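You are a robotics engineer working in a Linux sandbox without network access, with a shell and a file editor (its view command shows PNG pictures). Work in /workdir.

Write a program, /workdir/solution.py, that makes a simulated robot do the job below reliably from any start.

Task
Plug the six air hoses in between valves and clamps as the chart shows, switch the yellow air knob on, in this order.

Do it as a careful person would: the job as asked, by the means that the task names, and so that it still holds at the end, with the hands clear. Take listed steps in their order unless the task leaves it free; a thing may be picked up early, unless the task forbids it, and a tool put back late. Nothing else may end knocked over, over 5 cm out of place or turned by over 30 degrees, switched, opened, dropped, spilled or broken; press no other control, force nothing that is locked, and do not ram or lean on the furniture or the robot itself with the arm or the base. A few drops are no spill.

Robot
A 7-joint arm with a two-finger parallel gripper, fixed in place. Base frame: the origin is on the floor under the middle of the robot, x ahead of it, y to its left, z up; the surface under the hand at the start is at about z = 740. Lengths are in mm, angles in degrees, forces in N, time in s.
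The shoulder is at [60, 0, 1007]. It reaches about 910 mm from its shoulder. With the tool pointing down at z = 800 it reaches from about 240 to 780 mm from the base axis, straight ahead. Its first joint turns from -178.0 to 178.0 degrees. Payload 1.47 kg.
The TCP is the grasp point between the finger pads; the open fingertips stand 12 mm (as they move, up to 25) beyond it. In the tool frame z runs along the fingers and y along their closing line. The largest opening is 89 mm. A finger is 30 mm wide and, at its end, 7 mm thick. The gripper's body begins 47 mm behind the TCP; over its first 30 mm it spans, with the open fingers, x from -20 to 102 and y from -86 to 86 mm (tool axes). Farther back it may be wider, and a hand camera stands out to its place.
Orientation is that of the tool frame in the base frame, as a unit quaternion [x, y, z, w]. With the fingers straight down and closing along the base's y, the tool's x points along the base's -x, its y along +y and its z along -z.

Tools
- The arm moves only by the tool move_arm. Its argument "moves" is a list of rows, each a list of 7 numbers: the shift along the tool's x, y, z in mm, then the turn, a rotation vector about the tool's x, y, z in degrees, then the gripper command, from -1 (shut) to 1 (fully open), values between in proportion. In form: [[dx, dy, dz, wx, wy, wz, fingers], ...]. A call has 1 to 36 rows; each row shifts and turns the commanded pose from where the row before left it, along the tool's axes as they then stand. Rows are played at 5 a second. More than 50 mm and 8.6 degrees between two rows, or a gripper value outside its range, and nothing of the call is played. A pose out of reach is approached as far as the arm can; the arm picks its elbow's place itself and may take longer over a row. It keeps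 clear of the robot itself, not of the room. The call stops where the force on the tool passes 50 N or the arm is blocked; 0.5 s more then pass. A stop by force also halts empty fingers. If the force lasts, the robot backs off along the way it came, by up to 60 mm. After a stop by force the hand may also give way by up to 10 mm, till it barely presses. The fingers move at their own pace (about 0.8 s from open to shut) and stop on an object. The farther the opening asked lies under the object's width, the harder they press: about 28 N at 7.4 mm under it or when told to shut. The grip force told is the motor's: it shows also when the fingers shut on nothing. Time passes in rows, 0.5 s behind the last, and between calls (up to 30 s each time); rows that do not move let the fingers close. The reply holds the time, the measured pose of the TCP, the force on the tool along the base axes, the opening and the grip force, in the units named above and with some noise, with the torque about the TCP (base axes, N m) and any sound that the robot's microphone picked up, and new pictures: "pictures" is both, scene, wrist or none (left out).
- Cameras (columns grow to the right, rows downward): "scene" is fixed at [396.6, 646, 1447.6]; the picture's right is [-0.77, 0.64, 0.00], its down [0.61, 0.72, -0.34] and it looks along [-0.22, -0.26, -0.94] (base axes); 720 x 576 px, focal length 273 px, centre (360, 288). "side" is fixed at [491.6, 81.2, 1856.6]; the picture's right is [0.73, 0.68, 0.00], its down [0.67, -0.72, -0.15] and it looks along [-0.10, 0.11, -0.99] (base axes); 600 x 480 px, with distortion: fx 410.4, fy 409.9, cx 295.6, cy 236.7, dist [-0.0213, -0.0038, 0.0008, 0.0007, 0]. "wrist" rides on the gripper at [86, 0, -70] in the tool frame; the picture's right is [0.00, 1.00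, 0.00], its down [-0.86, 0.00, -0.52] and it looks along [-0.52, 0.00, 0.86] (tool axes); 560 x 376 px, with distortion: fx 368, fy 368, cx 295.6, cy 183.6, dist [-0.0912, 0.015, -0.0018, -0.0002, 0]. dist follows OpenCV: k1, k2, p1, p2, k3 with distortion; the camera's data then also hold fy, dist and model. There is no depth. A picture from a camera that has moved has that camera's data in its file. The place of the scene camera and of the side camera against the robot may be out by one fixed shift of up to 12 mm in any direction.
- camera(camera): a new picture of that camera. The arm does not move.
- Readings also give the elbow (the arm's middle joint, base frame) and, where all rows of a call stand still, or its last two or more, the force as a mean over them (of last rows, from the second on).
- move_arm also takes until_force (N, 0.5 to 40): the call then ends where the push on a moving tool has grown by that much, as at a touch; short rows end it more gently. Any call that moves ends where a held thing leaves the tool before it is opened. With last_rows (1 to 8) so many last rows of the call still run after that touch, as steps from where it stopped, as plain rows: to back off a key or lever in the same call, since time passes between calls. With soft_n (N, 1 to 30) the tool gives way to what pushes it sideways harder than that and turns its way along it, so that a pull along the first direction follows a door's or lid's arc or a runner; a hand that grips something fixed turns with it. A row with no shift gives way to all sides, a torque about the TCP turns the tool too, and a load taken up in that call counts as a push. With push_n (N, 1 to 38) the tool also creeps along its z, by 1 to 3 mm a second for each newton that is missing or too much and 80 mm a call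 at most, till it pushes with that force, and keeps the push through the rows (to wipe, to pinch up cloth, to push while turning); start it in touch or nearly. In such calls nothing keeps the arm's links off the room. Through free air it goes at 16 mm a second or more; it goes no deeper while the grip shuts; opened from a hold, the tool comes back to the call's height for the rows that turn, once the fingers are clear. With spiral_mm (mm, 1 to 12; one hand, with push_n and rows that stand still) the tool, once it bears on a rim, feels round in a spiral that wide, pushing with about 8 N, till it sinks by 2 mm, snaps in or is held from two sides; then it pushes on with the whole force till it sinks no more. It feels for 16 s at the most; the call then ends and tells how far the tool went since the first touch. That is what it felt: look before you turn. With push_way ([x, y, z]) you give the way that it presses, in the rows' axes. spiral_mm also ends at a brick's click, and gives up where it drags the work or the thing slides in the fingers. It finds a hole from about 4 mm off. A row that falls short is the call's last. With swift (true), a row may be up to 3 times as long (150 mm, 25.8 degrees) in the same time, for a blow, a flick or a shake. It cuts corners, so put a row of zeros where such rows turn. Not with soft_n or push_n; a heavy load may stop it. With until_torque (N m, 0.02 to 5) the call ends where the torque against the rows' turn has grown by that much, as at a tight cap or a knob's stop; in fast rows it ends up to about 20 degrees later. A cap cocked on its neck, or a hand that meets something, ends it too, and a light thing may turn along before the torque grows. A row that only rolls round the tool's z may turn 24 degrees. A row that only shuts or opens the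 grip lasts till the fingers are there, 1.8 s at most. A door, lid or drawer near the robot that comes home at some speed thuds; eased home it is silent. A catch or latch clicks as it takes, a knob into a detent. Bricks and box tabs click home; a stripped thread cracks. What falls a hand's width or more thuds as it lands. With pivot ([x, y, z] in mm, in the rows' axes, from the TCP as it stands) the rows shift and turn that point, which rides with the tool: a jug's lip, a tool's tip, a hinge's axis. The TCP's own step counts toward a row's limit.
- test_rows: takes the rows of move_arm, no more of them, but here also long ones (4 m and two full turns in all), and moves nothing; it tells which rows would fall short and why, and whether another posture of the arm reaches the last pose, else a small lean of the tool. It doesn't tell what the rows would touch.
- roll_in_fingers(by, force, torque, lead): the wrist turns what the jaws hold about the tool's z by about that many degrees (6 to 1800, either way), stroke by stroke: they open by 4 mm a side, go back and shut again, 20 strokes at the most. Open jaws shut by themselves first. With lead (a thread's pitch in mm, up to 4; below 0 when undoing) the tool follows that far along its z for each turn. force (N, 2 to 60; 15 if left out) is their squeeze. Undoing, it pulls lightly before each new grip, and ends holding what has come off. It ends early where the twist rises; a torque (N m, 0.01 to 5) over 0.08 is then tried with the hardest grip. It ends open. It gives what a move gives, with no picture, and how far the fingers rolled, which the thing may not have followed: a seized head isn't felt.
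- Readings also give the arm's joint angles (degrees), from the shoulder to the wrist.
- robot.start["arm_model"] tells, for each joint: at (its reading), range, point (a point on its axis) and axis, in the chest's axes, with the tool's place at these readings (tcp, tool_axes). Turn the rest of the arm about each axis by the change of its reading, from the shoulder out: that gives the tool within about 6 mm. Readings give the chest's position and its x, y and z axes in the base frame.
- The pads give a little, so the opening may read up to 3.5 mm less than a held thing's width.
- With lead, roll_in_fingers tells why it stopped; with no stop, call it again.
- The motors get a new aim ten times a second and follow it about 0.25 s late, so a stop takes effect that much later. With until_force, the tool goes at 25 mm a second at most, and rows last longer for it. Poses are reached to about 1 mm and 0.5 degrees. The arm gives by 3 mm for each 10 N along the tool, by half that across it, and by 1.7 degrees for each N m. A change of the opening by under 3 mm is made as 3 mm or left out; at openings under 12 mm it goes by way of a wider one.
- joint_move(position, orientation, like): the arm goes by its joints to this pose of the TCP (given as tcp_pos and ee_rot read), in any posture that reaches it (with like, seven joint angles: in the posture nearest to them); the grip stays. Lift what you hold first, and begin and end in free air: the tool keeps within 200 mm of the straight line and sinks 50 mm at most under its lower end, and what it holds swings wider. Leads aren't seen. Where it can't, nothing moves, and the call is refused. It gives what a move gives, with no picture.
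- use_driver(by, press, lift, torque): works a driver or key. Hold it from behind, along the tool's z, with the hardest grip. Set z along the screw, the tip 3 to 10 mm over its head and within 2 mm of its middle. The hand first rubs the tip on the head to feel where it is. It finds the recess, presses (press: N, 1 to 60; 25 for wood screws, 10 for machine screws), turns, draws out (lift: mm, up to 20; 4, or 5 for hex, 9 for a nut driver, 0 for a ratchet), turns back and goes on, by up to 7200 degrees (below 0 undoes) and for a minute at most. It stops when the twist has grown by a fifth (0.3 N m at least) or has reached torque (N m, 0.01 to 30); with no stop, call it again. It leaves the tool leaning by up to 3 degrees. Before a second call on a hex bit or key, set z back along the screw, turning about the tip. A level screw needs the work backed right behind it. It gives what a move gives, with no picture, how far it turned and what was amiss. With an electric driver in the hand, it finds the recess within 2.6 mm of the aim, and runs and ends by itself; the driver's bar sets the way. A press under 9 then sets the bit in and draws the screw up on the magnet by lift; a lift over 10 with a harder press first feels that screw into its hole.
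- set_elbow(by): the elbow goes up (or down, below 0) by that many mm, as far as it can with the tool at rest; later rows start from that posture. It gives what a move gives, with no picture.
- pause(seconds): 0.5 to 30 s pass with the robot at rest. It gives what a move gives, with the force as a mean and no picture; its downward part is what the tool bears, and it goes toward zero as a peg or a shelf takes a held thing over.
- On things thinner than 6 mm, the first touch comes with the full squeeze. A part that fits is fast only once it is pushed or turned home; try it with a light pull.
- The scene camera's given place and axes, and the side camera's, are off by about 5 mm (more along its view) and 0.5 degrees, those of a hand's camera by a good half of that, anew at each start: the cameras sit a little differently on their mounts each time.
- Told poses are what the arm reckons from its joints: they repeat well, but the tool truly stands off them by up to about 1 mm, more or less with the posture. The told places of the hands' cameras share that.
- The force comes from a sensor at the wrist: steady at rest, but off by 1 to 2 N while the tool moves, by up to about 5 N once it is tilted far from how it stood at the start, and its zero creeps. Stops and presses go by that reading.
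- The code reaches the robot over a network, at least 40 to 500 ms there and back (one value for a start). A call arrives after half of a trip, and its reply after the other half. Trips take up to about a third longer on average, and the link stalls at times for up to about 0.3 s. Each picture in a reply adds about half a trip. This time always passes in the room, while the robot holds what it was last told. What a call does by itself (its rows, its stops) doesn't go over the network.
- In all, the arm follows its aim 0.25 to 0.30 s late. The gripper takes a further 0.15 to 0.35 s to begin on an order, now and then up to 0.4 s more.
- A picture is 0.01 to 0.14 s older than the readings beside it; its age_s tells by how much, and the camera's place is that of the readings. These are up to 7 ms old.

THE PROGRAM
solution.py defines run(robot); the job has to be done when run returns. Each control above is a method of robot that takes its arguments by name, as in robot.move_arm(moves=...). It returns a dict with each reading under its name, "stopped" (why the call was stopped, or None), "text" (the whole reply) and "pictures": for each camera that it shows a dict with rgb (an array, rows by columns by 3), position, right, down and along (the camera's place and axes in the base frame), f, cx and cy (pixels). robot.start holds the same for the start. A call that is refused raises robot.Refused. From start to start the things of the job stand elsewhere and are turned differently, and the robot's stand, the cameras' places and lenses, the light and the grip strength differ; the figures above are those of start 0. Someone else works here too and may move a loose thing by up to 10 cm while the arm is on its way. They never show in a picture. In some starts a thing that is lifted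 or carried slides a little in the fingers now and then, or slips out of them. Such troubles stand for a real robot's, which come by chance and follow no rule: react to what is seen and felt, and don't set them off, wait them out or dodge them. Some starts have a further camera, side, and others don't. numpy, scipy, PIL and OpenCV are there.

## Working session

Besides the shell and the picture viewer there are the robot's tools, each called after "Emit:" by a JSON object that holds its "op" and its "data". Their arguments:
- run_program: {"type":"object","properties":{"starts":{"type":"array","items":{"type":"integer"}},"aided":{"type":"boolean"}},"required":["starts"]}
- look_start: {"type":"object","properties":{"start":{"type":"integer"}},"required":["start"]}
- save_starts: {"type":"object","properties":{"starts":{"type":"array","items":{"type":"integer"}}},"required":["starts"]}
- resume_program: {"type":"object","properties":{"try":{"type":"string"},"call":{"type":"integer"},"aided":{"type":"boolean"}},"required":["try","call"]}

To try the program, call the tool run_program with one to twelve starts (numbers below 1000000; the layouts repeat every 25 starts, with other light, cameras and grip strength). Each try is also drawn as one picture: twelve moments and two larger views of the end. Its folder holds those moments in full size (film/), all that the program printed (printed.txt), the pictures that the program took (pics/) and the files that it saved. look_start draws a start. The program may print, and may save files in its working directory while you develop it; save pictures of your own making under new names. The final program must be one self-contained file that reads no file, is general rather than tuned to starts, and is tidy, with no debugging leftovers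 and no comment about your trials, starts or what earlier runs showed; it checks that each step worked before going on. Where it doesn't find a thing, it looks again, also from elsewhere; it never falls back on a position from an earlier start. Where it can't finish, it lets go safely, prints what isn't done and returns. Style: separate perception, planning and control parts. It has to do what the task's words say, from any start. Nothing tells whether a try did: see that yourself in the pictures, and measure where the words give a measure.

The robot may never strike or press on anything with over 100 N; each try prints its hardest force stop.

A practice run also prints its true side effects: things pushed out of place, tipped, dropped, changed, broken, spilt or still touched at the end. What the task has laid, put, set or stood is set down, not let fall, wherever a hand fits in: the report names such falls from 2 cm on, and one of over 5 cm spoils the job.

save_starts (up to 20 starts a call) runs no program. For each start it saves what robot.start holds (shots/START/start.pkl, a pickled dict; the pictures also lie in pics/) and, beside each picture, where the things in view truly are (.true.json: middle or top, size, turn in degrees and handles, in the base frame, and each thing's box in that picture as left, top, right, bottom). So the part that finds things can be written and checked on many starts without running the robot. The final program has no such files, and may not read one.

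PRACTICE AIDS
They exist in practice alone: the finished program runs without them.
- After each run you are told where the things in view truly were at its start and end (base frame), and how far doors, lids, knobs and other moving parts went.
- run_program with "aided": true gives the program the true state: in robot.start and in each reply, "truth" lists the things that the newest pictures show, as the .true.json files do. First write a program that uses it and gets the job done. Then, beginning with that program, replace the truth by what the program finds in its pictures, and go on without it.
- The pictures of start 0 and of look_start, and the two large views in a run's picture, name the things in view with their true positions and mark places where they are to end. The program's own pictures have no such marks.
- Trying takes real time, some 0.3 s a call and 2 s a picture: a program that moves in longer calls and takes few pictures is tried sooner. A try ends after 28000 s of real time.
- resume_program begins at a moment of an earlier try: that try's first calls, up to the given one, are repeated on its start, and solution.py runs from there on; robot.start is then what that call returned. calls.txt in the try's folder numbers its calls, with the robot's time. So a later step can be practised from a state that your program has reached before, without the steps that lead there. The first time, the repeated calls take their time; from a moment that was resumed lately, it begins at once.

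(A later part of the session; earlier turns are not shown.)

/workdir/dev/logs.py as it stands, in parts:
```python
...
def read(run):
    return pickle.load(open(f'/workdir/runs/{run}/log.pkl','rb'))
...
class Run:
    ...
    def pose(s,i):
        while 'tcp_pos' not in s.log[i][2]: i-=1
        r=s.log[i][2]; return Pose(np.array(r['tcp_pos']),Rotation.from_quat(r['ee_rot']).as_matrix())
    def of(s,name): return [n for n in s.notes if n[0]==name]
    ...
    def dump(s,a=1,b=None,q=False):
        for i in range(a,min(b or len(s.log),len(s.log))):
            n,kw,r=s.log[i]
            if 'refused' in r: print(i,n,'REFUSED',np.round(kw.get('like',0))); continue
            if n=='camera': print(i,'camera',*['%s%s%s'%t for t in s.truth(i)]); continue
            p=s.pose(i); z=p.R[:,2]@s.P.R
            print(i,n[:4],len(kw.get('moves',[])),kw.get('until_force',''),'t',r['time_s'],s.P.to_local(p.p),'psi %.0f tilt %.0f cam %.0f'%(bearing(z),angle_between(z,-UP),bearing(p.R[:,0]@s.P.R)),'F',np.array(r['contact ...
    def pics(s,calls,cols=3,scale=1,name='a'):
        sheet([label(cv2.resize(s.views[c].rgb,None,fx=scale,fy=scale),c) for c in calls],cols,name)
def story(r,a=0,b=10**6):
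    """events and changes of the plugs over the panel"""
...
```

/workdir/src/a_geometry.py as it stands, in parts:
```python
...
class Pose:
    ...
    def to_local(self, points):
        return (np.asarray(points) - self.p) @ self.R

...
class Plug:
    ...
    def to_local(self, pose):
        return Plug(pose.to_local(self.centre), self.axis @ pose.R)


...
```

Emit:
{"op": "run_program", "data": {"starts": [40,41,42,43,44,45,46,47,48,49,52,56], "aided": true}}

```text
start 40: the program ran to its end; ended at 1357 s after 610 calls; force stops 0; side effects: none; picture: runs/037_start40/film.png
truly, at the start (base frame, mm): blue air hose middle [105.0, 502.0, 746.0]; blue hose plug middle [187.0, 419.0, 748.0], turned 16.0 degrees; blue hose plug middle [199.0, 446.0, 749.0], turned 94.0 degrees; blue air hose middle [131.0, 552.0, 746.0]; blue hose plug middle [241.0, 516.0, 748.0], turned 76.0 degrees; blue hose plug middle [244.0, 552.0, 748.0], turned 31.0 degrees; blue air hose middle [274.0, 683.0, 744.0]; blue hose plug middle [339.0, 588.0, 748.0], turned -78.0 degrees; blue hose plug middle [374.0, 626.0, 748.0], turned 2.0 degrees; red air hose middle [609.0, 44.0, 746.0]; red hose plug middle [502.0, 81.0, 748.0], turned 49.0 degrees; red hose plug middle [517.0, 114.0, 748.0], turned 62.0 degrees; red air hose middle [657.0, 65.0, 746.0]; red hose plug middle [609.0, 166.0, 749.0], turned 72.0 degrees; red hose plug middle [639.0, 180.0, 748.0], turned -11.0 degrees; red air hose middle [776.0, 137.0, 744.0]
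truly, at the end (base frame, mm): blue air hose middle [505.0, 325.0, 903.0]; blue hose plug middle [539.0, 310.0, 797.0], turned 31.0 degrees; blue hose plug middle [448.0, 309.0, 799.0], turned -12.0 degrees; blue air hose middle [422.0, 410.0, 904.0]; blue hose plug middle [381.0, 468.0, 797.0], turned -59.0 degrees; blue hose plug middle [414.0, 343.0, 800.0], turned -33.0 degrees; blue air hose middle [438.0, 391.0, 905.0]; blue hose plug middle [459.0, 389.0, 797.0], turned -19.0 degrees; blue hose plug middle [380.0, 377.0, 799.0], turned 76.0 degrees; red air hose middle [503.0, 320.0, 893.0]; red hose plug middle [421.0, 282.0, 799.0], turned -50.0 degrees; red hose plug middle [588.0, 359.0, 797.0], turned -33.0 degrees; red air hose middle [403.0, 422.0, 894.0]; red hose plug middle [387.0, 317.0, 799.0], turned -50.0 degrees; red hose plug middle [430.0, 518.0, 797.0], turned -70.0 degrees; red air hose middle [432.0, 389.0, 891.0]
REFUSED joint_move it found no way there; nothing moved
Setback at the red hose 2-A: the fingers shut to 0 mm instead of 6 mm
Setback at the red hose 3-C: the loose plug stands where it cannot be taken
Done: six hoses are plugged in and the air is on.
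real 2104 cpu 106 robot 1356 calls 611

start 41: the program ran to its end; ended at 1198 s after 568 calls; force stops 0; side effects: none; picture: runs/037_start41/film.png
truly, at the start (base frame, mm): blue air hose middle [63.0, 528.0, 744.0]; blue hose plug middle [135.0, 438.0, 748.0], turned -73.0 degrees; blue hose plug middle [167.0, 478.0, 748.0], turned 6.0 degrees; blue air hose middle [173.0, 669.0, 744.0]; blue hose plug middle [223.0, 565.0, 748.0], turned -86.0 degrees; blue hose plug middle [263.0, 597.0, 748.0], turned 6.0 degrees; blue air hose middle [256.0, 654.0, 744.0]; blue hose plug middle [324.0, 556.0, 748.0], turned 33.0 degrees; blue hose plug middle [335.0, 607.0, 748.0], turned 46.0 degrees; red air hose middle [646.0, 28.0, 744.0]; red hose plug middle [545.0, 86.0, 748.0], turned 3.0 degrees; red hose plug middle [581.0, 124.0, 748.0], turned -84.0 degrees; red air hose middle [740.0, 119.0, 744.0]; red hose plug middle [627.0, 144.0, 748.0], turned 21.0 degrees; red hose plug middle [649.0, 191.0, 748.0], turned -66.0 degrees; red air hose middle [822.0, 213.0, 744.0]
truly, at the end (base frame, mm): blue air hose middle [408.0, 412.0, 896.0]; blue hose plug middle [414.0, 343.0, 799.0], turned 77.0 degrees; blue hose plug middle [381.0, 468.0, 797.0], turned 27.0 degrees; blue air hose middle [504.0, 326.0, 903.0]; blue hose plug middle [539.0, 310.0, 797.0], turned 31.0 degrees; blue hose plug middle [448.0, 309.0, 799.0], turned -13.0 degrees; blue air hose middle [440.0, 434.0, 883.0]; blue hose plug middle [380.0, 377.0, 799.0], turned -168.0 degrees; blue hose plug middle [459.0, 389.0, 797.0], turned 126.0 degrees; red air hose middle [436.0, 388.0, 893.0]; red hose plug middle [509.0, 438.0, 797.0], turned 152.0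 degrees; red hose plug middle [353.0, 350.0, 799.0], turned 138.0 degrees; red air hose middle [404.0, 420.0, 894.0]; red hose plug middle [387.0, 317.0, 799.0], turned -49.0 degrees; red hose plug middle [430.0, 517.0, 797.0], turned -68.0 degrees; red air hose middle [503.0, 320.0, 894.0]
Setback at the blue hose 1-B: the fingers shut to 5 mm instead of 14 mm
Setback at the red hose 2-A: the arm was stopped: stopped in row 6: the held thing left the tool; the commanded pose is now the measured one
Setback at the blue hose 3-C: the arm was stopped: stopped in row 4: the held thing left the tool; the commanded pose is now the measured one
Done: six hoses are plugged in and the air is on.
real 1792 cpu 82 robot 1198 calls 569

start 42: the program ran to its end; ended at 1261 s after 566 calls; force stops 0; side effects: none; picture: runs/037_start42/film.png
truly, at the start (base frame, mm): blue air hose middle [335.0, 182.0, 744.0]; blue hose plug middle [296.0, 73.0, 748.0], turned -131.0 degrees; blue hose plug middle [348.0, 67.0, 748.0], turned -52.0 degrees; blue air hose middle [510.0, 203.0, 746.0]; blue hose plug middle [418.0, 133.0, 748.0], turned 141.0 degrees; blue hose plug middle [470.0, 90.0, 748.0], turned 149.0 degrees; blue air hose middle [551.0, 212.0, 746.0]; blue hose plug middle [557.0, 99.0, 749.0], turned 95.0 degrees; blue hose plug middle [595.0, 105.0, 748.0], turned -117.0 degrees; red air hose middle [389.0, -496.0, 744.0]; red hose plug middle [312.0, -408.0, 748.0], turned -29.0 degrees; red hose plug middle [352.0, -389.0, 748.0], turned -68.0 degrees; red air hose middle [472.0, -485.0, 745.0]; red hose plug middle [429.0, -382.0, 748.0], turned 93.0 degrees; red hose plug middle [470.0, -379.0, 749.0], turned 67.0 degrees;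 red air hose middle [565.0, -526.0, 744.0]
truly, at the end (base frame, mm): blue air hose middle [478.0, -131.0, 906.0]; blue hose plug middle [500.0, -149.0, 797.0], turned -80.0 degrees; blue hose plug middle [435.0, -102.0, 799.0], turned 28.0 degrees; blue air hose middle [486.0, -230.0, 903.0]; blue hose plug middle [500.0, -261.0, 798.0], turned -15.0 degrees; blue hose plug middle [435.0, -198.0, 800.0], turned -34.0 degrees; blue air hose middle [487.0, -106.0, 896.0]; blue hose plug middle [500.0, -38.0, 797.0], turned -150.0 degrees; blue hose plug middle [435.0, -150.0, 799.0], turned -72.0 degrees; red air hose middle [488.0, -146.0, 898.0]; red hose plug middle [397.0, -102.0, 799.0], turned -136.0 degrees; red hose plug middle [570.0, -150.0, 797.0], turned 50.0 degrees; red air hose middle [484.0, -236.0, 894.0]; red hose plug middle [570.0, -262.0, 797.0], turned 105.0 degrees; red hose plug middle [398.0, -198.0, 800.0], turned 87.0 degrees; red air hose middle [491.0, -99.0, 900.0]
Done: six hoses are plugged in and the air is on.
real 1860 cpu 110 robot 1260 calls 567

start 43: the program ran to its end; ended at 1125 s after 490 calls; force stops 0; side effects: none; picture: runs/037_start43/film.png
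truly, at the start (base frame, mm): blue air hose middle [172.0, 430.0, 744.0]; blue hose plug middle [224.0, 330.0, 748.0], turned -69.0 degrees; blue hose plug middle [267.0, 359.0, 748.0], turned -15.0 degrees; blue air hose middle [229.0, 515.0, 744.0]; blue hose plug middle [289.0, 414.0, 748.0], turned -82.0 degrees; blue hose plug middle [324.0, 452.0, 748.0], turned 2.0 degrees; blue air hose middle [293.0, 592.0, 744.0]; blue hose plug middle [377.0, 513.0, 748.0], turned -65.0 degrees; blue hose plug middle [403.0, 557.0, 748.0], turned 14.0 degrees; red air hose middle [651.0, -46.0, 744.0]; red hose plug middle [539.0, -19.0, 748.0], turned 19.0 degrees; red hose plug middle [562.0, 28.0, 748.0], turned -67.0 degrees; red air hose middle [717.0, 22.0, 744.0]; red hose plug middle [613.0, 73.0, 748.0], turned 7.0 degrees; red hose plug middle [646.0, 113.0, 748.0], turned -80.0 degrees; red air hose middle [789.0, 67.0, 744.0]
truly, at the end (base frame, mm): blue air hose middle [540.0, 217.0, 903.0]; blue hose plug middle [574.0, 204.0, 797.0], turned 31.0 degrees; blue hose plug middle [483.0, 203.0, 799.0], turned 6.0 degrees; blue air hose middle [463.0, 290.0, 908.0]; blue hose plug middle [415.0, 271.0, 799.0], turned -146.0 degrees; blue hose plug middle [495.0, 283.0, 797.0], turned 115.0 degrees; blue air hose middle [447.0, 305.0, 901.0]; blue hose plug middle [416.0, 362.0, 797.0], turned -89.0 degrees; blue hose plug middle [449.0, 237.0, 799.0], turned -12.0 degrees; red air hose middle [480.0, 278.0, 900.0]; red hose plug middle [388.0, 244.0, 799.0], turned -97.0 degrees; red hose plug middle [544.0, 332.0, 797.0], turned 69.0 degrees; red air hose middle [440.0, 311.0, 900.0]; red hose plug middle [422.0, 210.0, 799.0], turned -58.0 degrees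; red hose plug middle [465.0, 411.0, 797.0], turned -107.0 degrees; red air hose middle [539.0, 213.0, 893.0]
Done: six hoses are plugged in and the air is on.
real 1690 cpu 91 robot 1125 calls 491

start 44: the program ran to its end; ended at 1355 s after 609 calls; force stops 0; side effects: none; picture: runs/037_start44/film.png
truly, at the start (base frame, mm): blue air hose middle [43.0, 491.0, 744.0]; blue hose plug middle [114.0, 399.0, 748.0], turned -74.0 degrees; blue hose plug middle [147.0, 439.0, 748.0], turned 5.0 degrees; blue air hose middle [142.0, 623.0, 744.0]; blue hose plug middle [198.0, 522.0, 748.0], turned -83.0 degrees; blue hose plug middle [236.0, 556.0, 748.0], turned -4.0 degrees; blue air hose middle [222.0, 665.0, 744.0]; blue hose plug middle [286.0, 568.0, 748.0], turned -78.0 degrees; blue hose plug middle [321.0, 605.0, 748.0], turned 1.0 degrees; red air hose middle [621.0, -11.0, 744.0]; red hose plug middle [514.0, 34.0, 748.0], turned -6.0 degrees; red hose plug middle [544.0, 76.0, 748.0], turned -59.0 degrees; red air hose middle [724.0, 46.0, 744.0]; red hose plug middle [609.0, 56.0, 748.0], turned 21.0 degrees; red hose plug middle [621.0, 91.0, 748.0], turned -19.0 degrees; red air hose middle [710.0, 86.0, 750.0]
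truly, at the end (base frame, mm): blue air hose middle [379.0, 370.0, 903.0]; blue hose plug middle [345.0, 341.0, 800.0], turned -150.0 degrees; blue hose plug middle [424.0, 354.0, 797.0], turned 55.0 degrees; blue air hose middle [385.0, 373.0, 904.0]; blue hose plug middle [345.0, 433.0, 797.0], turned -61.0 degrees; blue hose plug middle [378.0, 308.0, 800.0], turned -3.0 degrees; blue air hose middle [472.0, 287.0, 903.0]; blue hose plug middle [503.0, 275.0, 797.0], turned 30.0 degrees; blue hose plug middle [413.0, 274.0, 800.0], turned -5.0 degrees; red air hose middle [412.0, 345.0, 898.0]; red hose plug middle [318.0, 315.0, 799.0], turned -93.0 degrees; red hose plug middle [474.0, 403.0, 797.0], turned 47.0 degrees; red air hose middle [359.0, 388.0, 897.0]; red hose plug middle [351.0, 281.0, 799.0], turned -47.0 degrees; red hose plug middle [394.0, 482.0, 797.0], turned -80.0 degrees; red air hose middle [471.0, 279.0, 894.0]
Setback at the red hose 3-C: no red hose came to lie so that it can be picked
Done: six hoses are plugged in and the air is on.
real 2027 cpu 91 robot 1355 calls 610

start 45: the program ran to its end; ended at 1568 s after 732 calls; force stops 0; side effects: none; picture: runs/037_start45/film.png
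truly, at the start (base frame, mm): blue air hose middle [349.0, 126.0, 744.0]; blue hose plug middle [318.0, 15.0, 748.0], turned -127.0 degrees; blue hose plug middle [370.0, 12.0, 748.0], turned -48.0 degrees; blue air hose middle [493.0, 163.0, 744.0]; blue hose plug middle [428.0, 62.0, 748.0], turned -157.0 degrees; blue hose plug middle [477.0, 52.0, 748.0], turned -150.0 degrees; blue air hose middle [617.0, 199.0, 746.0]; blue hose plug middle [559.0, 103.0, 748.0], turned 58.0 degrees; blue hose plug middle [595.0, 94.0, 750.0], turned 100.0 degrees; red air hose middle [317.0, -566.0, 744.0]; red hose plug middle [335.0, -451.0, 748.0], turned -66.0 degrees; red hose plug middle [383.0, -471.0, 748.0], turned -152.0 degrees; red air hose middle [463.0, -590.0, 744.0]; red hose plug middle [453.0, -473.0, 748.0], turned -78.0 degrees; red hose plug middle [484.0, -482.0, 748.0], turned -44.0 degrees; red air hose middle [583.0, -608.0, 746.0]
truly, at the end (base frame, mm): blue air hose middle [477.0, -147.0, 902.0]; blue hose plug middle [500.0, -88.0, 797.0], turned -135.0 degrees; blue hose plug middle [435.0, -200.0, 799.0], turned -86.0 degrees; blue air hose middle [481.0, -170.0, 909.0]; blue hose plug middle [435.0, -152.0, 799.0], turned 167.0 degrees; blue hose plug middle [500.0, -200.0, 798.0], turned 67.0 degrees; blue air hose middle [407.0, -350.0, 765.0]; blue hose plug middle [508.0, -393.0, 747.0], turned 83.0 degrees; blue hose plug middle [522.0, -345.0, 759.0], turned 85.0 degrees; red air hose middle [486.0, -197.0, 898.0]; red hose plug middle [397.0, -152.0, 800.0], turned -136.0 degrees; red hose plug middle [570.0, -200.0, 797.0], turned 56.0 degrees; red air hose middle [459.0, -590.0, 744.0]; red hose plug middle [453.0, -475.0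, 748.0], turned -67.0 degrees; red hose plug middle [470.0, -481.0, 748.0], turned -52.0 degrees; red air hose middle [472.0, -139.0, 895.0]
Setback at the blue hose 2-A: the arm fell short
Setback at the red hose 1-B: the fingers came down on something
Setback at the blue hose 3-C: the hose is not where it was seen
Setback at the blue hose 3-C: the fingers shut to 0 mm instead of 14 mm
Setback at the blue hose 3-C: the fingers met something
Setback at the blue hose 3-C: the arm was stopped: stopped in row 15: the force on the tool changed by as much as was asked; the commanded pose now lies on the row's line, as far along as the tool got
Setback at the blue hose 3-C: no blue hose can be taken
Setback at the blue hose 3-C: no blue hose can be taken
Setback at the blue hose 3-C: no blue hose can be taken
Setback at the blue hose 3-C: no blue hose can be taken
Setback at the blue hose 3-C: no blue hose can be taken
Setback at the blue hose 3-C: no blue hose can be taken
Setback at the blue hose 3-C: no blue hose can be taken
Setback at the blue hose 3-C: no blue hose can be taken
Setback at the blue hose 3-C: no blue hose can be taken
Setback at the blue hose 3-C: no blue hose can be taken
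Gave up, as no blue hose can be taken. Not done: the blue hose 3-C, the red hose 3-C, the air knob.
real 2255 cpu 152 robot 1568 calls 733

start 46: the program ran to its end; ended at 1231 s after 525 calls; force stops 0; side effects: none; picture: runs/037_start46/film.png
truly, at the start (base frame, mm): blue air hose middle [113.0, 501.0, 744.0]; blue hose plug middle [207.0, 433.0, 748.0], turned -44.0 degrees; blue hose plug middle [228.0, 480.0, 748.0], turned 23.0 degrees; blue air hose middle [245.0, 655.0, 746.0]; blue hose plug middle [254.0, 544.0, 748.0], turned 12.0 degrees; blue hose plug middle [271.0, 545.0, 749.0], turned 16.0 degrees; blue air hose middle [275.0, 694.0, 745.0]; blue hose plug middle [349.0, 607.0, 748.0], turned -114.0 degrees; blue hose plug middle [373.0, 635.0, 748.0], turned -132.0 degrees; red air hose middle [654.0, -9.0, 744.0]; red hose plug middle [573.0, 74.0, 748.0], turned -13.0 degrees; red hose plug middle [617.0, 101.0, 748.0], turned -99.0 degrees; red air hose middle [780.0, 109.0, 745.0]; red hose plug middle [669.0, 145.0, 748.0], turned -117.0 degrees; red hose plug middle [692.0, 181.0, 748.0], turned -103.0 degrees; red air hose middle [807.0, 149.0, 746.0]
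truly, at the end (base frame, mm): blue air hose middle [512.0, 391.0, 896.0]; blue hose plug middle [530.0, 389.0, 797.0], turned 1.0 degrees; blue hose plug middle [451.0, 377.0, 799.0], turned 67.0 degrees; blue air hose middle [574.0, 325.0, 902.0]; blue hose plug middle [609.0, 310.0, 797.0], turned 31.0 degrees; blue hose plug middle [519.0, 309.0, 799.0], turned 25.0 degrees; blue air hose middle [487.0, 412.0, 897.0]; blue hose plug middle [484.0, 343.0, 799.0], turned 91.0 degrees; blue hose plug middle [451.0, 468.0, 797.0], turned 27.0 degrees; red air hose middle [519.0, 392.0, 899.0]; red hose plug middle [424.0, 350.0, 800.0], turned -106.0 degrees; red hose plug middle [580.0, 438.0, 797.0], turned -134.0 degrees; red air hose middle [473.0, 419.0, 894.0]; red hose plug middle [458.0, 316.0, 799.0], turned -47.0 degrees; red hose plug middle [500.0, 517.0, 797.0], turned -59.0 degrees; red air hose middle [575.0, 319.0, 895.0]
REFUSED joint_move it found no way there; nothing moved
REFUSED joint_move it found no way there; nothing moved
REFUSED joint_move it found no way there; nothing moved
Done: six hoses are plugged in and the air is on.
real 1821 cpu 91 robot 1231 calls 526

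start 47: the program ran to its end; ended at 1079 s after 481 calls; force stops 0; side effects: none; picture: runs/037_start47/film.png
truly, at the start (base frame, mm): blue air hose middle [50.0, 475.0, 744.0]; blue hose plug middle [154.0, 424.0, 748.0], turned 72.0 degrees; blue hose plug middle [166.0, 474.0, 748.0], turned 64.0 degrees; blue air hose middle [115.0, 655.0, 744.0]; blue hose plug middle [202.0, 579.0, 748.0], turned -63.0 degrees; blue hose plug middle [227.0, 624.0, 748.0], turned 16.0 degrees; blue air hose middle [192.0, 737.0, 744.0]; blue hose plug middle [261.0, 644.0, 748.0], turned -75.0 degrees; blue hose plug middle [294.0, 683.0, 748.0], turned 4.0 degrees; red air hose middle [498.0, 50.0, 744.0]; red hose plug middle [431.0, 145.0, 748.0], turned -29.0 degrees; red hose plug middle [479.0, 164.0, 748.0], turned -109.0 degrees; red air hose middle [679.0, 121.0, 744.0]; red hose plug middle [589.0, 195.0, 748.0], turned -6.0 degrees; red hose plug middle [630.0, 226.0, 748.0], turned -93.0 degrees; red air hose middle [724.0, 203.0, 744.0]
truly, at the end (base frame, mm): blue air hose middle [402.0, 435.0, 903.0]; blue hose plug middle [424.0, 425.0, 797.0], turned -15.0 degrees; blue hose plug middle [345.0, 412.0, 799.0], turned 54.0 degrees; blue air hose middle [386.0, 448.0, 905.0]; blue hose plug middle [345.0, 503.0, 798.0], turned -44.0 degrees; blue hose plug middle [378.0, 378.0, 799.0], turned 5.0 degrees; blue air hose middle [471.0, 363.0, 903.0]; blue hose plug middle [503.0, 345.0, 797.0], turned 31.0 degrees; blue hose plug middle [413.0, 345.0, 799.0], turned -37.0 degrees; red air hose middle [400.0, 428.0, 896.0]; red hose plug middle [474.0, 474.0, 797.0], turned 155.0 degrees; red hose plug middle [318.0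, 386.0, 799.0], turned 136.0 degrees; red air hose middle [367.0, 456.0, 893.0]; red hose plug middle [352.0, 352.0, 799.0], turned -45.0 degrees; red hose plug middle [394.0, 553.0, 797.0], turned -62.0 degrees; red air hose middle [467.0, 357.0, 894.0]
REFUSED joint_move it found no way there; nothing moved
REFUSED joint_move it found no way there; nothing moved
REFUSED joint_move it found no way there; nothing moved
Done: six hoses are plugged in and the air is on.
real 1650 cpu 74 robot 1078 calls 482

start 48: the program ran to its end; ended at 1179 s after 548 calls; force stops 0; side effects: none; picture: runs/037_start48/film.png
truly, at the start (base frame, mm): blue air hose middle [128.0, 463.0, 746.0]; blue hose plug middle [154.0, 352.0, 748.0], turned 23.0 degrees; blue hose plug middle [191.0, 366.0, 749.0], turned 28.0 degrees; blue air hose middle [133.0, 513.0, 745.0]; blue hose plug middle [244.0, 486.0, 748.0], turned -81.0 degrees; blue hose plug middle [246.0, 523.0, 748.0], turned -97.0 degrees; blue air hose middle [259.0, 662.0, 744.0]; blue hose plug middle [292.0, 551.0, 748.0], turned -95.0 degrees; blue hose plug middle [337.0, 576.0, 748.0], turned -16.0 degrees; red air hose middle [546.0, -67.0, 744.0]; red hose plug middle [505.0, 42.0, 748.0], turned -57.0 degrees; red hose plug middle [556.0, 49.0, 748.0], turned -132.0 degrees; red air hose middle [653.0, -7.0, 744.0]; red hose plug middle [600.0, 96.0, 748.0], turned -30.0 degrees; red hose plug middle [651.0, 108.0, 748.0], turned -116.0 degrees; red air hose middle [772.0, 104.0, 744.0]
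truly, at the end (base frame, mm): blue air hose middle [505.0, 255.0, 903.0]; blue hose plug middle [539.0, 239.0, 798.0], turned 29.0 degrees; blue hose plug middle [448.0, 238.0, 799.0], turned -10.0 degrees; blue air hose middle [408.0, 337.0, 899.0]; blue hose plug middle [414.0, 272.0, 799.0], turned 114.0 degrees; blue hose plug middle [381.0, 397.0, 798.0], turned 31.0 degrees; blue air hose middle [434.0, 318.0, 907.0]; blue hose plug middle [380.0, 306.0, 800.0], turned -151.0 degrees; blue hose plug middle [460.0, 318.0, 797.0], turned 82.0 degrees; red air hose middle [448.0, 311.0, 899.0]; red hose plug middle [353.0, 279.0, 799.0], turned -105.0 degrees; red hose plug middle [509.0, 368.0, 797.0], turned 88.0 degrees; red air hose middle [399.0, 347.0, 897.0]; red hose plug middle [387.0, 246.0, 800.0], turned -47.0 degrees; red hose plug middle [430.0, 447.0, 797.0], turned -79.0 degrees; red air hose middle [503.0, 249.0, 892.0]
REFUSED joint_move it found no way there; nothing moved
REFUSED joint_move it found no way there; nothing moved
Done: six hoses are plugged in and the air is on.
real 1854 cpu 92 robot 1178 calls 549

start 49: the program ran to its end; ended at 1248 s after 565 calls; force stops 0; side effects: none; picture: runs/037_start49/film.png
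truly, at the start (base frame, mm): blue air hose middle [161.0, 527.0, 744.0]; blue hose plug middle [239.0, 441.0, 748.0], turned -69.0 degrees; blue hose plug middle [269.0, 484.0, 748.0], turned 10.0 degrees; blue air hose middle [210.0, 599.0, 744.0]; blue hose plug middle [296.0, 522.0, 748.0], turned -64.0 degrees; blue hose plug middle [321.0, 567.0, 748.0], turned 15.0 degrees; blue air hose middle [295.0, 725.0, 744.0]; blue hose plug middle [353.0, 625.0, 748.0], turned -81.0 degrees; blue hose plug middle [391.0, 661.0, 748.0], turned -2.0 degrees; red air hose middle [647.0, -2.0, 744.0]; red hose plug middle [580.0, 92.0, 748.0], turned -22.0 degrees; red hose plug middle [628.0, 112.0, 748.0], turned -108.0 degrees; red air hose middle [749.0, 116.0, 744.0]; red hose plug middle [651.0, 175.0, 748.0], turned 9.0 degrees; red hose plug middle [685.0, 214.0, 748.0], turned -64.0 degrees; red air hose middle [811.0, 173.0, 744.0]
truly, at the end (base frame, mm): blue air hose middle [494.0, 396.0, 902.0]; blue hose plug middle [530.0, 389.0, 797.0], turned 177.0 degrees; blue hose plug middle [451.0, 377.0, 799.0], turned 73.0 degrees; blue air hose middle [485.0, 412.0, 907.0]; blue hose plug middle [451.0, 468.0, 797.0], turned -42.0 degrees; blue hose plug middle [485.0, 343.0, 800.0], turned -2.0 degrees; blue air hose middle [567.0, 307.0, 901.0]; blue hose plug middle [609.0, 310.0, 797.0], turned 30.0 degrees; blue hose plug middle [518.0, 309.0, 799.0], turned 22.0 degrees; red air hose middle [507.0, 397.0, 900.0]; red hose plug middle [424.0, 350.0, 799.0], turned -121.0 degrees; red hose plug middle [579.0, 439.0, 797.0], turned -157.0 degrees; red air hose middle [469.0, 418.0, 896.0]; red hose plug middle [458.0, 316.0, 799.0], turned -50.0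 degrees; red hose plug middle [500.0, 517.0, 798.0], turned -71.0 degrees; red air hose middle [573.0, 330.0, 894.0]
REFUSED joint_move it found no way there; nothing moved
REFUSED joint_move it found no way there; nothing moved
Setback at the blue hose 3-C: the arm was stopped: stopped in row 7: the held thing left the tool; the commanded pose is now the measured one
Setback at the blue hose 3-C: the arm was stopped: stopped in row 7: the held thing left the tool; the commanded pose is now the measured one
Setback at the red hose 3-C: the arm was stopped: stopped in row 7: the held thing left the tool; the commanded pose is now the measured one
Done: six hoses are plugged in and the air is on.
real 1798 cpu 94 robot 1247 calls 566

start 52: the program ran to its end; ended at 1571 s after 656 calls; force stops 0; side effects: none; picture: runs/037_start52/film.png
truly, at the start (base frame, mm): blue air hose middle [101.0, 511.0, 744.0]; blue hose plug middle [149.0, 405.0, 748.0], turned -88.0 degrees; blue hose plug middle [190.0, 436.0, 748.0], turned -8.0 degrees; blue air hose middle [269.0, 595.0, 744.0]; blue hose plug middle [296.0, 482.0, 748.0], turned -83.0 degrees; blue hose plug middle [343.0, 505.0, 748.0], turned -34.0 degrees; blue air hose middle [280.0, 640.0, 749.0]; blue hose plug middle [371.0, 576.0, 749.0], turned 8.0 degrees; blue hose plug middle [385.0, 621.0, 748.0], turned 146.0 degrees; red air hose middle [656.0, 11.0, 744.0]; red hose plug middle [548.0, 52.0, 748.0], turned 12.0 degrees; red hose plug middle [577.0, 95.0, 748.0], turned -74.0 degrees; red air hose middle [726.0, 83.0, 744.0]; red hose plug middle [623.0, 136.0, 748.0], turned 6.0 degrees; red hose plug middle [657.0, 175.0, 748.0], turned -81.0 degrees; red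 air hose middle [834.0, 175.0, 744.0]
truly, at the end (base frame, mm): blue air hose middle [473.0, 362.0, 904.0]; blue hose plug middle [495.0, 354.0, 797.0], turned -1.0 degrees; blue hose plug middle [415.0, 341.0, 800.0], turned 73.0 degrees; blue air hose middle [456.0, 377.0, 905.0]; blue hose plug middle [416.0, 433.0, 798.0], turned -59.0 degrees; blue hose plug middle [449.0, 308.0, 799.0], turned -18.0 degrees; blue air hose middle [539.0, 291.0, 902.0]; blue hose plug middle [574.0, 274.0, 798.0], turned 35.0 degrees; blue hose plug middle [483.0, 274.0, 800.0], turned 15.0 degrees; red air hose middle [470.0, 356.0, 897.0]; red hose plug middle [544.0, 403.0, 797.0], turned 163.0 degrees; red hose plug middle [388.0, 315.0, 799.0], turned 142.0 degrees; red air hose middle [436.0, 384.0, 894.0]; red hose plug middle [422.0, 281.0, 800.0], turned -52.0 degrees; red hose plug middle [465.0, 482.0, 797.0], turned -57.0 degrees; red air hose middle [540.0, 285.0, 896.0]
REFUSED joint_move it found no way there; nothing moved
Done: six hoses are plugged in and the air is on.
real 2228 cpu 106 robot 1570 calls 657

start 56: the program ran to its end; ended at 1369 s after 637 calls; force stops 0; side effects: none; picture: runs/037_start56/film.png
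truly, at the start (base frame, mm): blue air hose middle [118.0, 480.0, 746.0]; blue hose plug middle [155.0, 370.0, 748.0], turned 23.0 degrees; blue hose plug middle [195.0, 396.0, 749.0], turned 46.0 degrees; blue air hose middle [154.0, 540.0, 746.0]; blue hose plug middle [241.0, 467.0, 748.0], turned -103.0 degrees; blue hose plug middle [264.0, 503.0, 748.0], turned -116.0 degrees; blue air hose middle [344.0, 668.0, 744.0]; blue hose plug middle [345.0, 553.0, 748.0], turned -112.0 degrees; blue hose plug middle [395.0, 564.0, 748.0], turned -32.0 degrees; red air hose middle [524.0, -87.0, 742.0]; red hose plug middle [465.0, 13.0, 748.0], turned -163.0 degrees; red hose plug middle [514.0, 28.0, 748.0], turned -156.0 degrees; red air hose middle [731.0, 33.0, 746.0]; red hose plug middle [620.0, 64.0, 748.0], turned -100.0 degrees; red hose plug middle [633.0, 77.0, 749.0], turned -128.0 degrees; red air hose middle [794.0, 72.0, 746.0]
truly, at the end (base frame, mm): blue air hose middle [421.0, 339.0, 904.0]; blue hose plug middle [381.0, 397.0, 797.0], turned -73.0 degrees; blue hose plug middle [414.0, 272.0, 799.0], turned -16.0 degrees; blue air hose middle [418.0, 335.0, 904.0]; blue hose plug middle [380.0, 306.0, 799.0], turned -149.0 degrees; blue hose plug middle [460.0, 318.0, 797.0], turned 51.0 degrees; blue air hose middle [508.0, 253.0, 902.0]; blue hose plug middle [539.0, 239.0, 797.0], turned 30.0 degrees; blue hose plug middle [448.0, 238.0, 799.0], turned -16.0 degrees; red air hose middle [450.0, 309.0, 896.0]; red hose plug middle [353.0, 279.0, 800.0], turned -83.0 degrees; red hose plug middle [509.0, 367.0, 797.0], turned 95.0 degrees; red air hose middle [510.0, 248.0, 897.0]; red hose plug middle [588.0, 288.0, 798.0], turned 162.0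 degrees; red hose plug middle [421.0, 212.0, 800.0], turned 136.0 degrees; red air hose middle [398.0, 353.0, 898.0]
Setback at the blue hose 3-C: the fingers came down on something
Setback at the blue hose 3-C: the hose is not where it was seen
REFUSED joint_move it found no way there; nothing moved
Done: six hoses are plugged in and the air is on.
real 2007 cpu 91 robot 1368 calls 638
```

```bash
cd /workdir/dev; python3 - <<'EOF'
from logs import *
r=Run('037_start45')
ev=[n for n in r.of('plug_in_first')]
print([(n[1],n[4],n[3][1][:25] if n[3] else None) for n in ev])
a=[n for n in ev if n[3] and 'not where' in n[3][1]][0][1]
story(r,a,a+170)
for n in r.of('plan_fetch'):
    if n[1]>=a and n[3]: t=n[3][0]; print(n[1],'width',t.width,'bench',t.from_bench,'side',t.hose.side,'untw',t.hose.untwisted,r.P.to_local(t.pose.p),'->',r.P.to_local(n[3][1][-1].p))
print([(n[1],len(n[3][0]),len(n[3][1])) for n in r.of('find_hoses') if n[1]>=a])
print([c for c in sorted(r.views) if c>=a])
r.pics([c for c in sorted(r.views) if c>=a][:16],4,0.65)
EOF
```

```text
[(9, 45, None), (80, 116, None), (165, 172, 'the fingers came down on '), (174, 224, None), (262, 344, None), (378, 399, 'the hose is not where it '), (400, 495, 'the fingers shut to 0 mm '), (497, 525, 'the fingers met something'), (527, 557, 'the arm was stopped: stop'), (561, 579, 'no blue hose can be taken'), (580, 596, 'no blue hose can be taken'), (597, 613, 'no blue hose can be taken'), (614, 630, 'no blue hose can be taken'), (631, 647, 'no blue hose can be taken'), (648, 664, 'no blue hose can be taken'), (665, 681, 'no blue hose can be taken'), (682, 698, 'no blue hose can be taken'), (699, 715, 'no blue hose can be taken'), (716, 732, 'no blue hose can be taken')]
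378 plug_in_first b(33,112,798)0 b(-33,0,800)1 b(-33,48,800)1 b(32,0,799)0 r(-71,49,801)1 r(102,0,798)1 | 380 grasp | 389 set_down | 395 grasp | 399 recover !!the hose is not where it was seen | 400 plug_in_first | 403 grasp | 412 b(18,57,1053)24 b(-31,132,1204)33 | 413 b(41,-146,1158)2 | 414 b(55,-190,884)21 b(42,-146,1036)3 | 416 b(4,-189,764)9 b(38,-113,847)2 | 417 seat_plug Cblue b(7,-190,764)11 | 418 b(9,-189,764)11 b(39,-114,819)1 | 419 b(41,-114,813)1 | 421 b(43,-115,812)1 | 423 b(38,-113,812)2 | 425 b(43,-114,813)2 | 429 b(7,-188,764)7 b(41,-114,812)4 | 434 b(41,-112,813)7 | 436 b(44,-115,815)7 | 437 b(44,-115,812)7 | 438 b(49,-116,816)7 | 439 b(49,-116,811)7 | 440 b(5,-189,764)9 b(37,-113,815)8 | 441 b(37,-113,812)7 | 442 b(7,-188,764)6 b(44,-112,815)7 | 443 b(44,-112,812)7 | 444 b(42,-117,815)8 | 445 b(42,-117,812)8 | 449 b(5,-189,764)12 | 450 b(2,-189,763)19 b(41,-118,811)17 | 451 b(4,-189,763)18 b(44,-119,810)17 | 453 b(46,-113,814)17 | 454 b(46,-115,811)18 | 455 b(50,-113,816)18 | 456 b(50,-114,810)18 | 457 b(49,-118,816)18 | 458 b(48,-118,811)18 | 459 b(43,-112,816)18 | 460 b(43,-112,811)18 | 461 b(42,-117,817)18 | 462 b(41,-116,811)20 | 463 b(6,-189,763)13 b(54,-118,817)19 | 464 b(55,-118,810)19 | 465 b(5,-189,763)18 b(37,-113,816)19 | 466 b(38,-113,811)19 | 467 b(7,-189,763)13 b(55,-117,816)20 | 468 b(54,-117,810)20 | 470 b(50,-115,809)27 | 472 b(48,-115,808)34 | 473 b(48,-116,806)42 | 474 b(10,-189,764)7 b(53,-116,802)59 | 480 b(54,-117,801)64 | 484 b(52,-117,801)64 | 491 b(53,-115,801)64 | 492 b(29,-191,756)54 b(82,-118,806)45 | 493 b(83,-172,758)83 | 495 recover !!the fingers shut to 0 mm instead of 14 m | 497 plug_in_first | 521 grasp | 525 recover !!the fingers met something | 527 plug_in_first | 
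380 width 14.4 bench True side -1 untw False [ 96.3 304.5 770.1] -> [ 72.4 377.2 770.1]
521 width 14.4 bench False side 1 untw False [  75.4 -170.   777.5] -> [ 64.3 395.6 767.8]
551 width 14.4 bench False side 1 untw False [  75.6 -170.   778.6] -> [ 62.7 394.9 768.7]
[(380, 1, 2), (395, 1, 2), (403, 1, 2), (501, 0, 0), (503, 0, 0), (505, 0, 0), (507, 0, 0), (509, 0, 0), (511, 0, 0), (513, 0, 0), (530, 0, 0), (532, 0, 0), (534, 0, 0), (536, 0, 0), (538, 0, 0), (540, 0, 0), (543, 0, 0), (564, 0, 0), (566, 0, 0), (568, 0, 0), (570, 0, 0), (572, 0, 0), (574, 0, 0), (577, 0, 1), (579, 1, 2), (582, 0, 0), (584, 0, 0), (586, 0, 0), (588, 0, 0), (590, 0, 0), (592, 0, 0), (594, 0, 1), (596, 1, 2), (599, 0, 0), (601, 0, 0), (603, 0, 0), (605, 0, 0), (607, 0, 0), (609, 0, 0), (611, 0, 1), (613, 1, 2), (616, 0, 0), (618, 0, 0), (620, 0, 0), (622, 0, 0), (624, 0, 0), (626, 0, 0), (628, 0, 1), (630, 1, 2), (633, 0, 0), (635, 0, 0), (637, 0, 0), (639, 0, 0), (641, 0, 0), (643, 0, 0), (645, 0, 1), (647, 1, 2), (650, 0, 0), (652, 0, 0), (654, 0, 0), (656, 0, 0), (658, 0, 0), (660, 0, 0), (662, 0, 1), (664, 1, 2), (667, 0, 0), (669, 0, 0), (671, 0, 0), (673, 0, 0), (675, 0, 0), (677, 0, 0), (679, 0, 1), (681, 1, 2), (684, 0, 0), (686, 0, 0), (688, 0, 0), (690, 0, 0), (692, 0, 0), (694, 0, 0), (696, 0, 1), (698, 1, 2), (701, 0, 0), (703, 0, 0), (705, 0, 0), (707, 0, 0), (709, 0, 0), (711, 0, 0), (713, 0, 1), (715, 1, 2), (718, 0, 0), (720, 0, 0), (722, 0, 0), (724, 0, 0), (726, 0, 0), (728, 0, 0), (730, 0, 1), (732, 1, 2)]
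[379, 382, 394, 398, 402, 406, 417, 500, 502, 504, 506, 508, 510, 512, 515, 518, 520, 529, 531, 533, 535, 537, 539, 542, 545, 548, 550, 563, 565, 567, 569, 571, 573, 576, 578, 581, 583, 585, 587, 589, 591, 593, 595, 598, 600, 602, 604, 606, 608, 610, 612, 615, 617, 619, 621, 623, 625, 627, 629, 632, 634, 636, 638, 640, 642, 644, 646, 649, 651, 653, 655, 657, 659, 661, 663, 666, 668, 670, 672, 674, 676, 678, 680, 683, 685, 687, 689, 691, 693, 695, 697, 700, 702, 704, 706, 708, 710, 712, 714, 717, 719, 721, 723, 725, 727, 729, 731]
```

View /workdir/tmp/a.png

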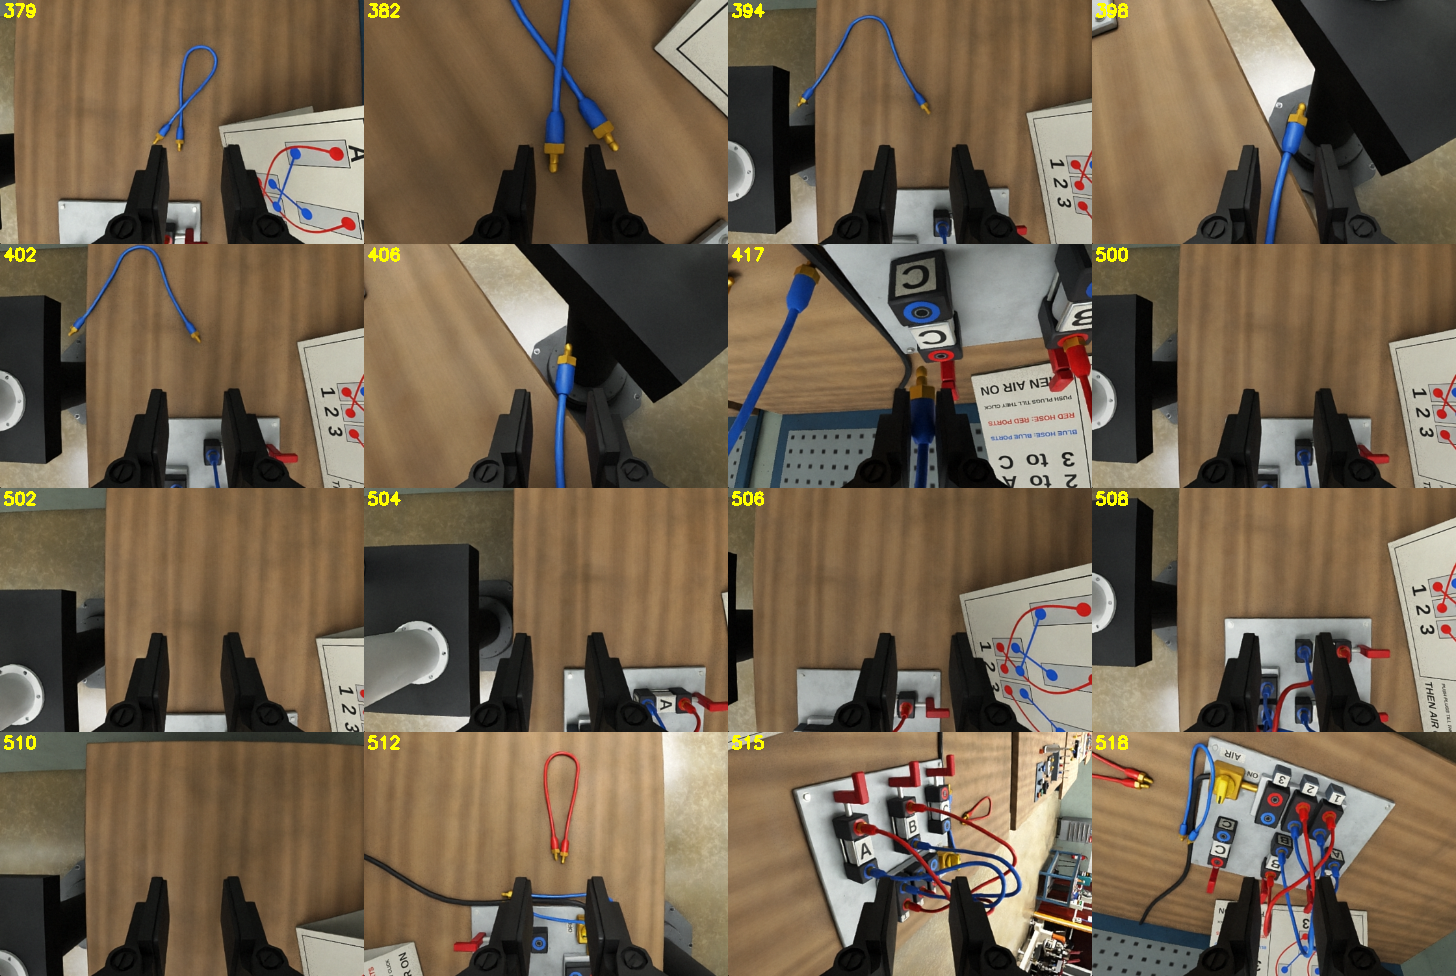

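```bash
cd /workdir/dev; cat > t39.py <<'EOF'
import sys,glob,pickle
from logs import *
from collections import Counter
C=Counter()
for d in sorted(sum((glob.glob('/workdir/runs/%s'%p) for p in sys.argv[1:]),[])):
    run=d.split('/')[-1]; log,notes=read(run)
    ph=[n for n in notes if n[0]=='push_home']
    for n in notes:
        if n[0]=='enter_port':
            touches=sum(1 for i in range(n[1],n[4]) if log[i][1].get('until_force')==3)
            ok=not(isinstance(n[3],tuple) and n[3][0]=='Setback')
            nxt=[p for p in ph if p[1]>=n[4]][:1]
            snap=ok and nxt and nxt[0][3]
            C[min(touches,20),bool(ok),bool(snap)]+=1
            if touches>4 or not snap: print(run,n[1],'touches',touches,'ok',ok,'snap',snap)
    del log,notes
print(sorted(C.items()))
EOF
python3 t39.py '032*' '033*' '034*' '037*'; python3 - <<'EOF'
from logs import *
r=Run('037_start45')
r.dump(521,526); r.dump(551,561)
r.pics([518,520,548,550,576,578],3,0.9)
EOF
```

```text
032_start16 432 touches 4 ok True snap False
037_start45 418 touches 18 ok True snap False
[((1, True, True), 69), ((2, True, True), 15), ((3, True, True), 35), ((4, True, False), 1), ((4, True, True), 331), ((18, True, False), 1)]
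521 join 0  t 1218.0 [  75.8 -169.8  937.4] psi -99 tilt 0 cam -18 F [ 0.1 -0.5  0.2] gap 28.1   
522 move 3  t 1219.5 [  74.5 -170.3  828.6] psi 54 tilt 0 cam -18 F [ 0.9 -0.9  0.8] gap 28.1   
523 move 2  t 1220.7 [  75.2 -169.2  806.8] psi 81 tilt 0 cam -18 F [ 0.6 -0.4  0.2] gap 28.1   
524 move 8 4 t 1223.3 [  75.8 -170.5  782.5] psi -163 tilt 0 cam -18 F [ 0.9 -0.4  0.5] gap 28.1  stopped in row 8: the force on the tool changed by as much a 
525 move 1  t 1224.3 [  75.8 -170.6  782.5] psi -163 tilt 0 cam -18 F [ 0.9 -0.4  0.3] gap 28.1   
551 join 0  t 1275.2 [  76.3 -170.1  938.4] psi -73 tilt 0 cam -18 F [ 0.7 -0.2 -0.1] gap 28.1   
552 move 3  t 1276.6 [  75.2 -169.8  828.8] psi 126 tilt 0 cam -18 F [ 0.7 -0.5  0.1] gap 28.1   
553 move 2  t 1277.9 [  74.9 -169.4  808.1] psi 144 tilt 0 cam -18 F [ 0.8 -0.4  0.1] gap 28.1   
554 move 8 4 t 1280.8 [  76.7 -170.1  781.3] psi 171 tilt 0 cam -18 F [ 0.9 -0.5  0.3] gap 28.1  stopped in row 8: the force on the tool changed by as much a 
555 move 1  t 1282.4 [  76.  -169.2  781.1] psi 126 tilt 0 cam -18 F [ 1.  -0.6  0. ] gap 15.6   
556 move 21 6 t 1294.8 [  33.8 -145.7 1055.2] psi -10 tilt 0 cam -19 F [ 0.6 -0.4 -0.1] gap 14.8  stopped in row 15: the force on the tool changed by as much  
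557 move 36 3 t 1302.8 [  34.8 -145.9  873.1] psi 80 tilt 0 cam -19 F [ 0.8 -0.5  0.5] gap 14.8   
558 move 27 3 t 1306.5 [  35.6 -145.6  814.1] psi 0 tilt 0 cam -19 F [ 0.7 -0.1  1.3] gap 14.8  stopped in row 14: the force on the tool changed by as much  
559 move 1  t 1307.9 [  35.5 -145.6  814. ] psi 0 tilt 0 cam -19 F [ 0.6 -0.2  0. ] gap 27.5   
560 move 7 6 t 1314.0 [  34.7 -145.7  943.9] psi 0 tilt 0 cam -19 F [ 0.9 -0.5  0. ] gap 27.5   
```

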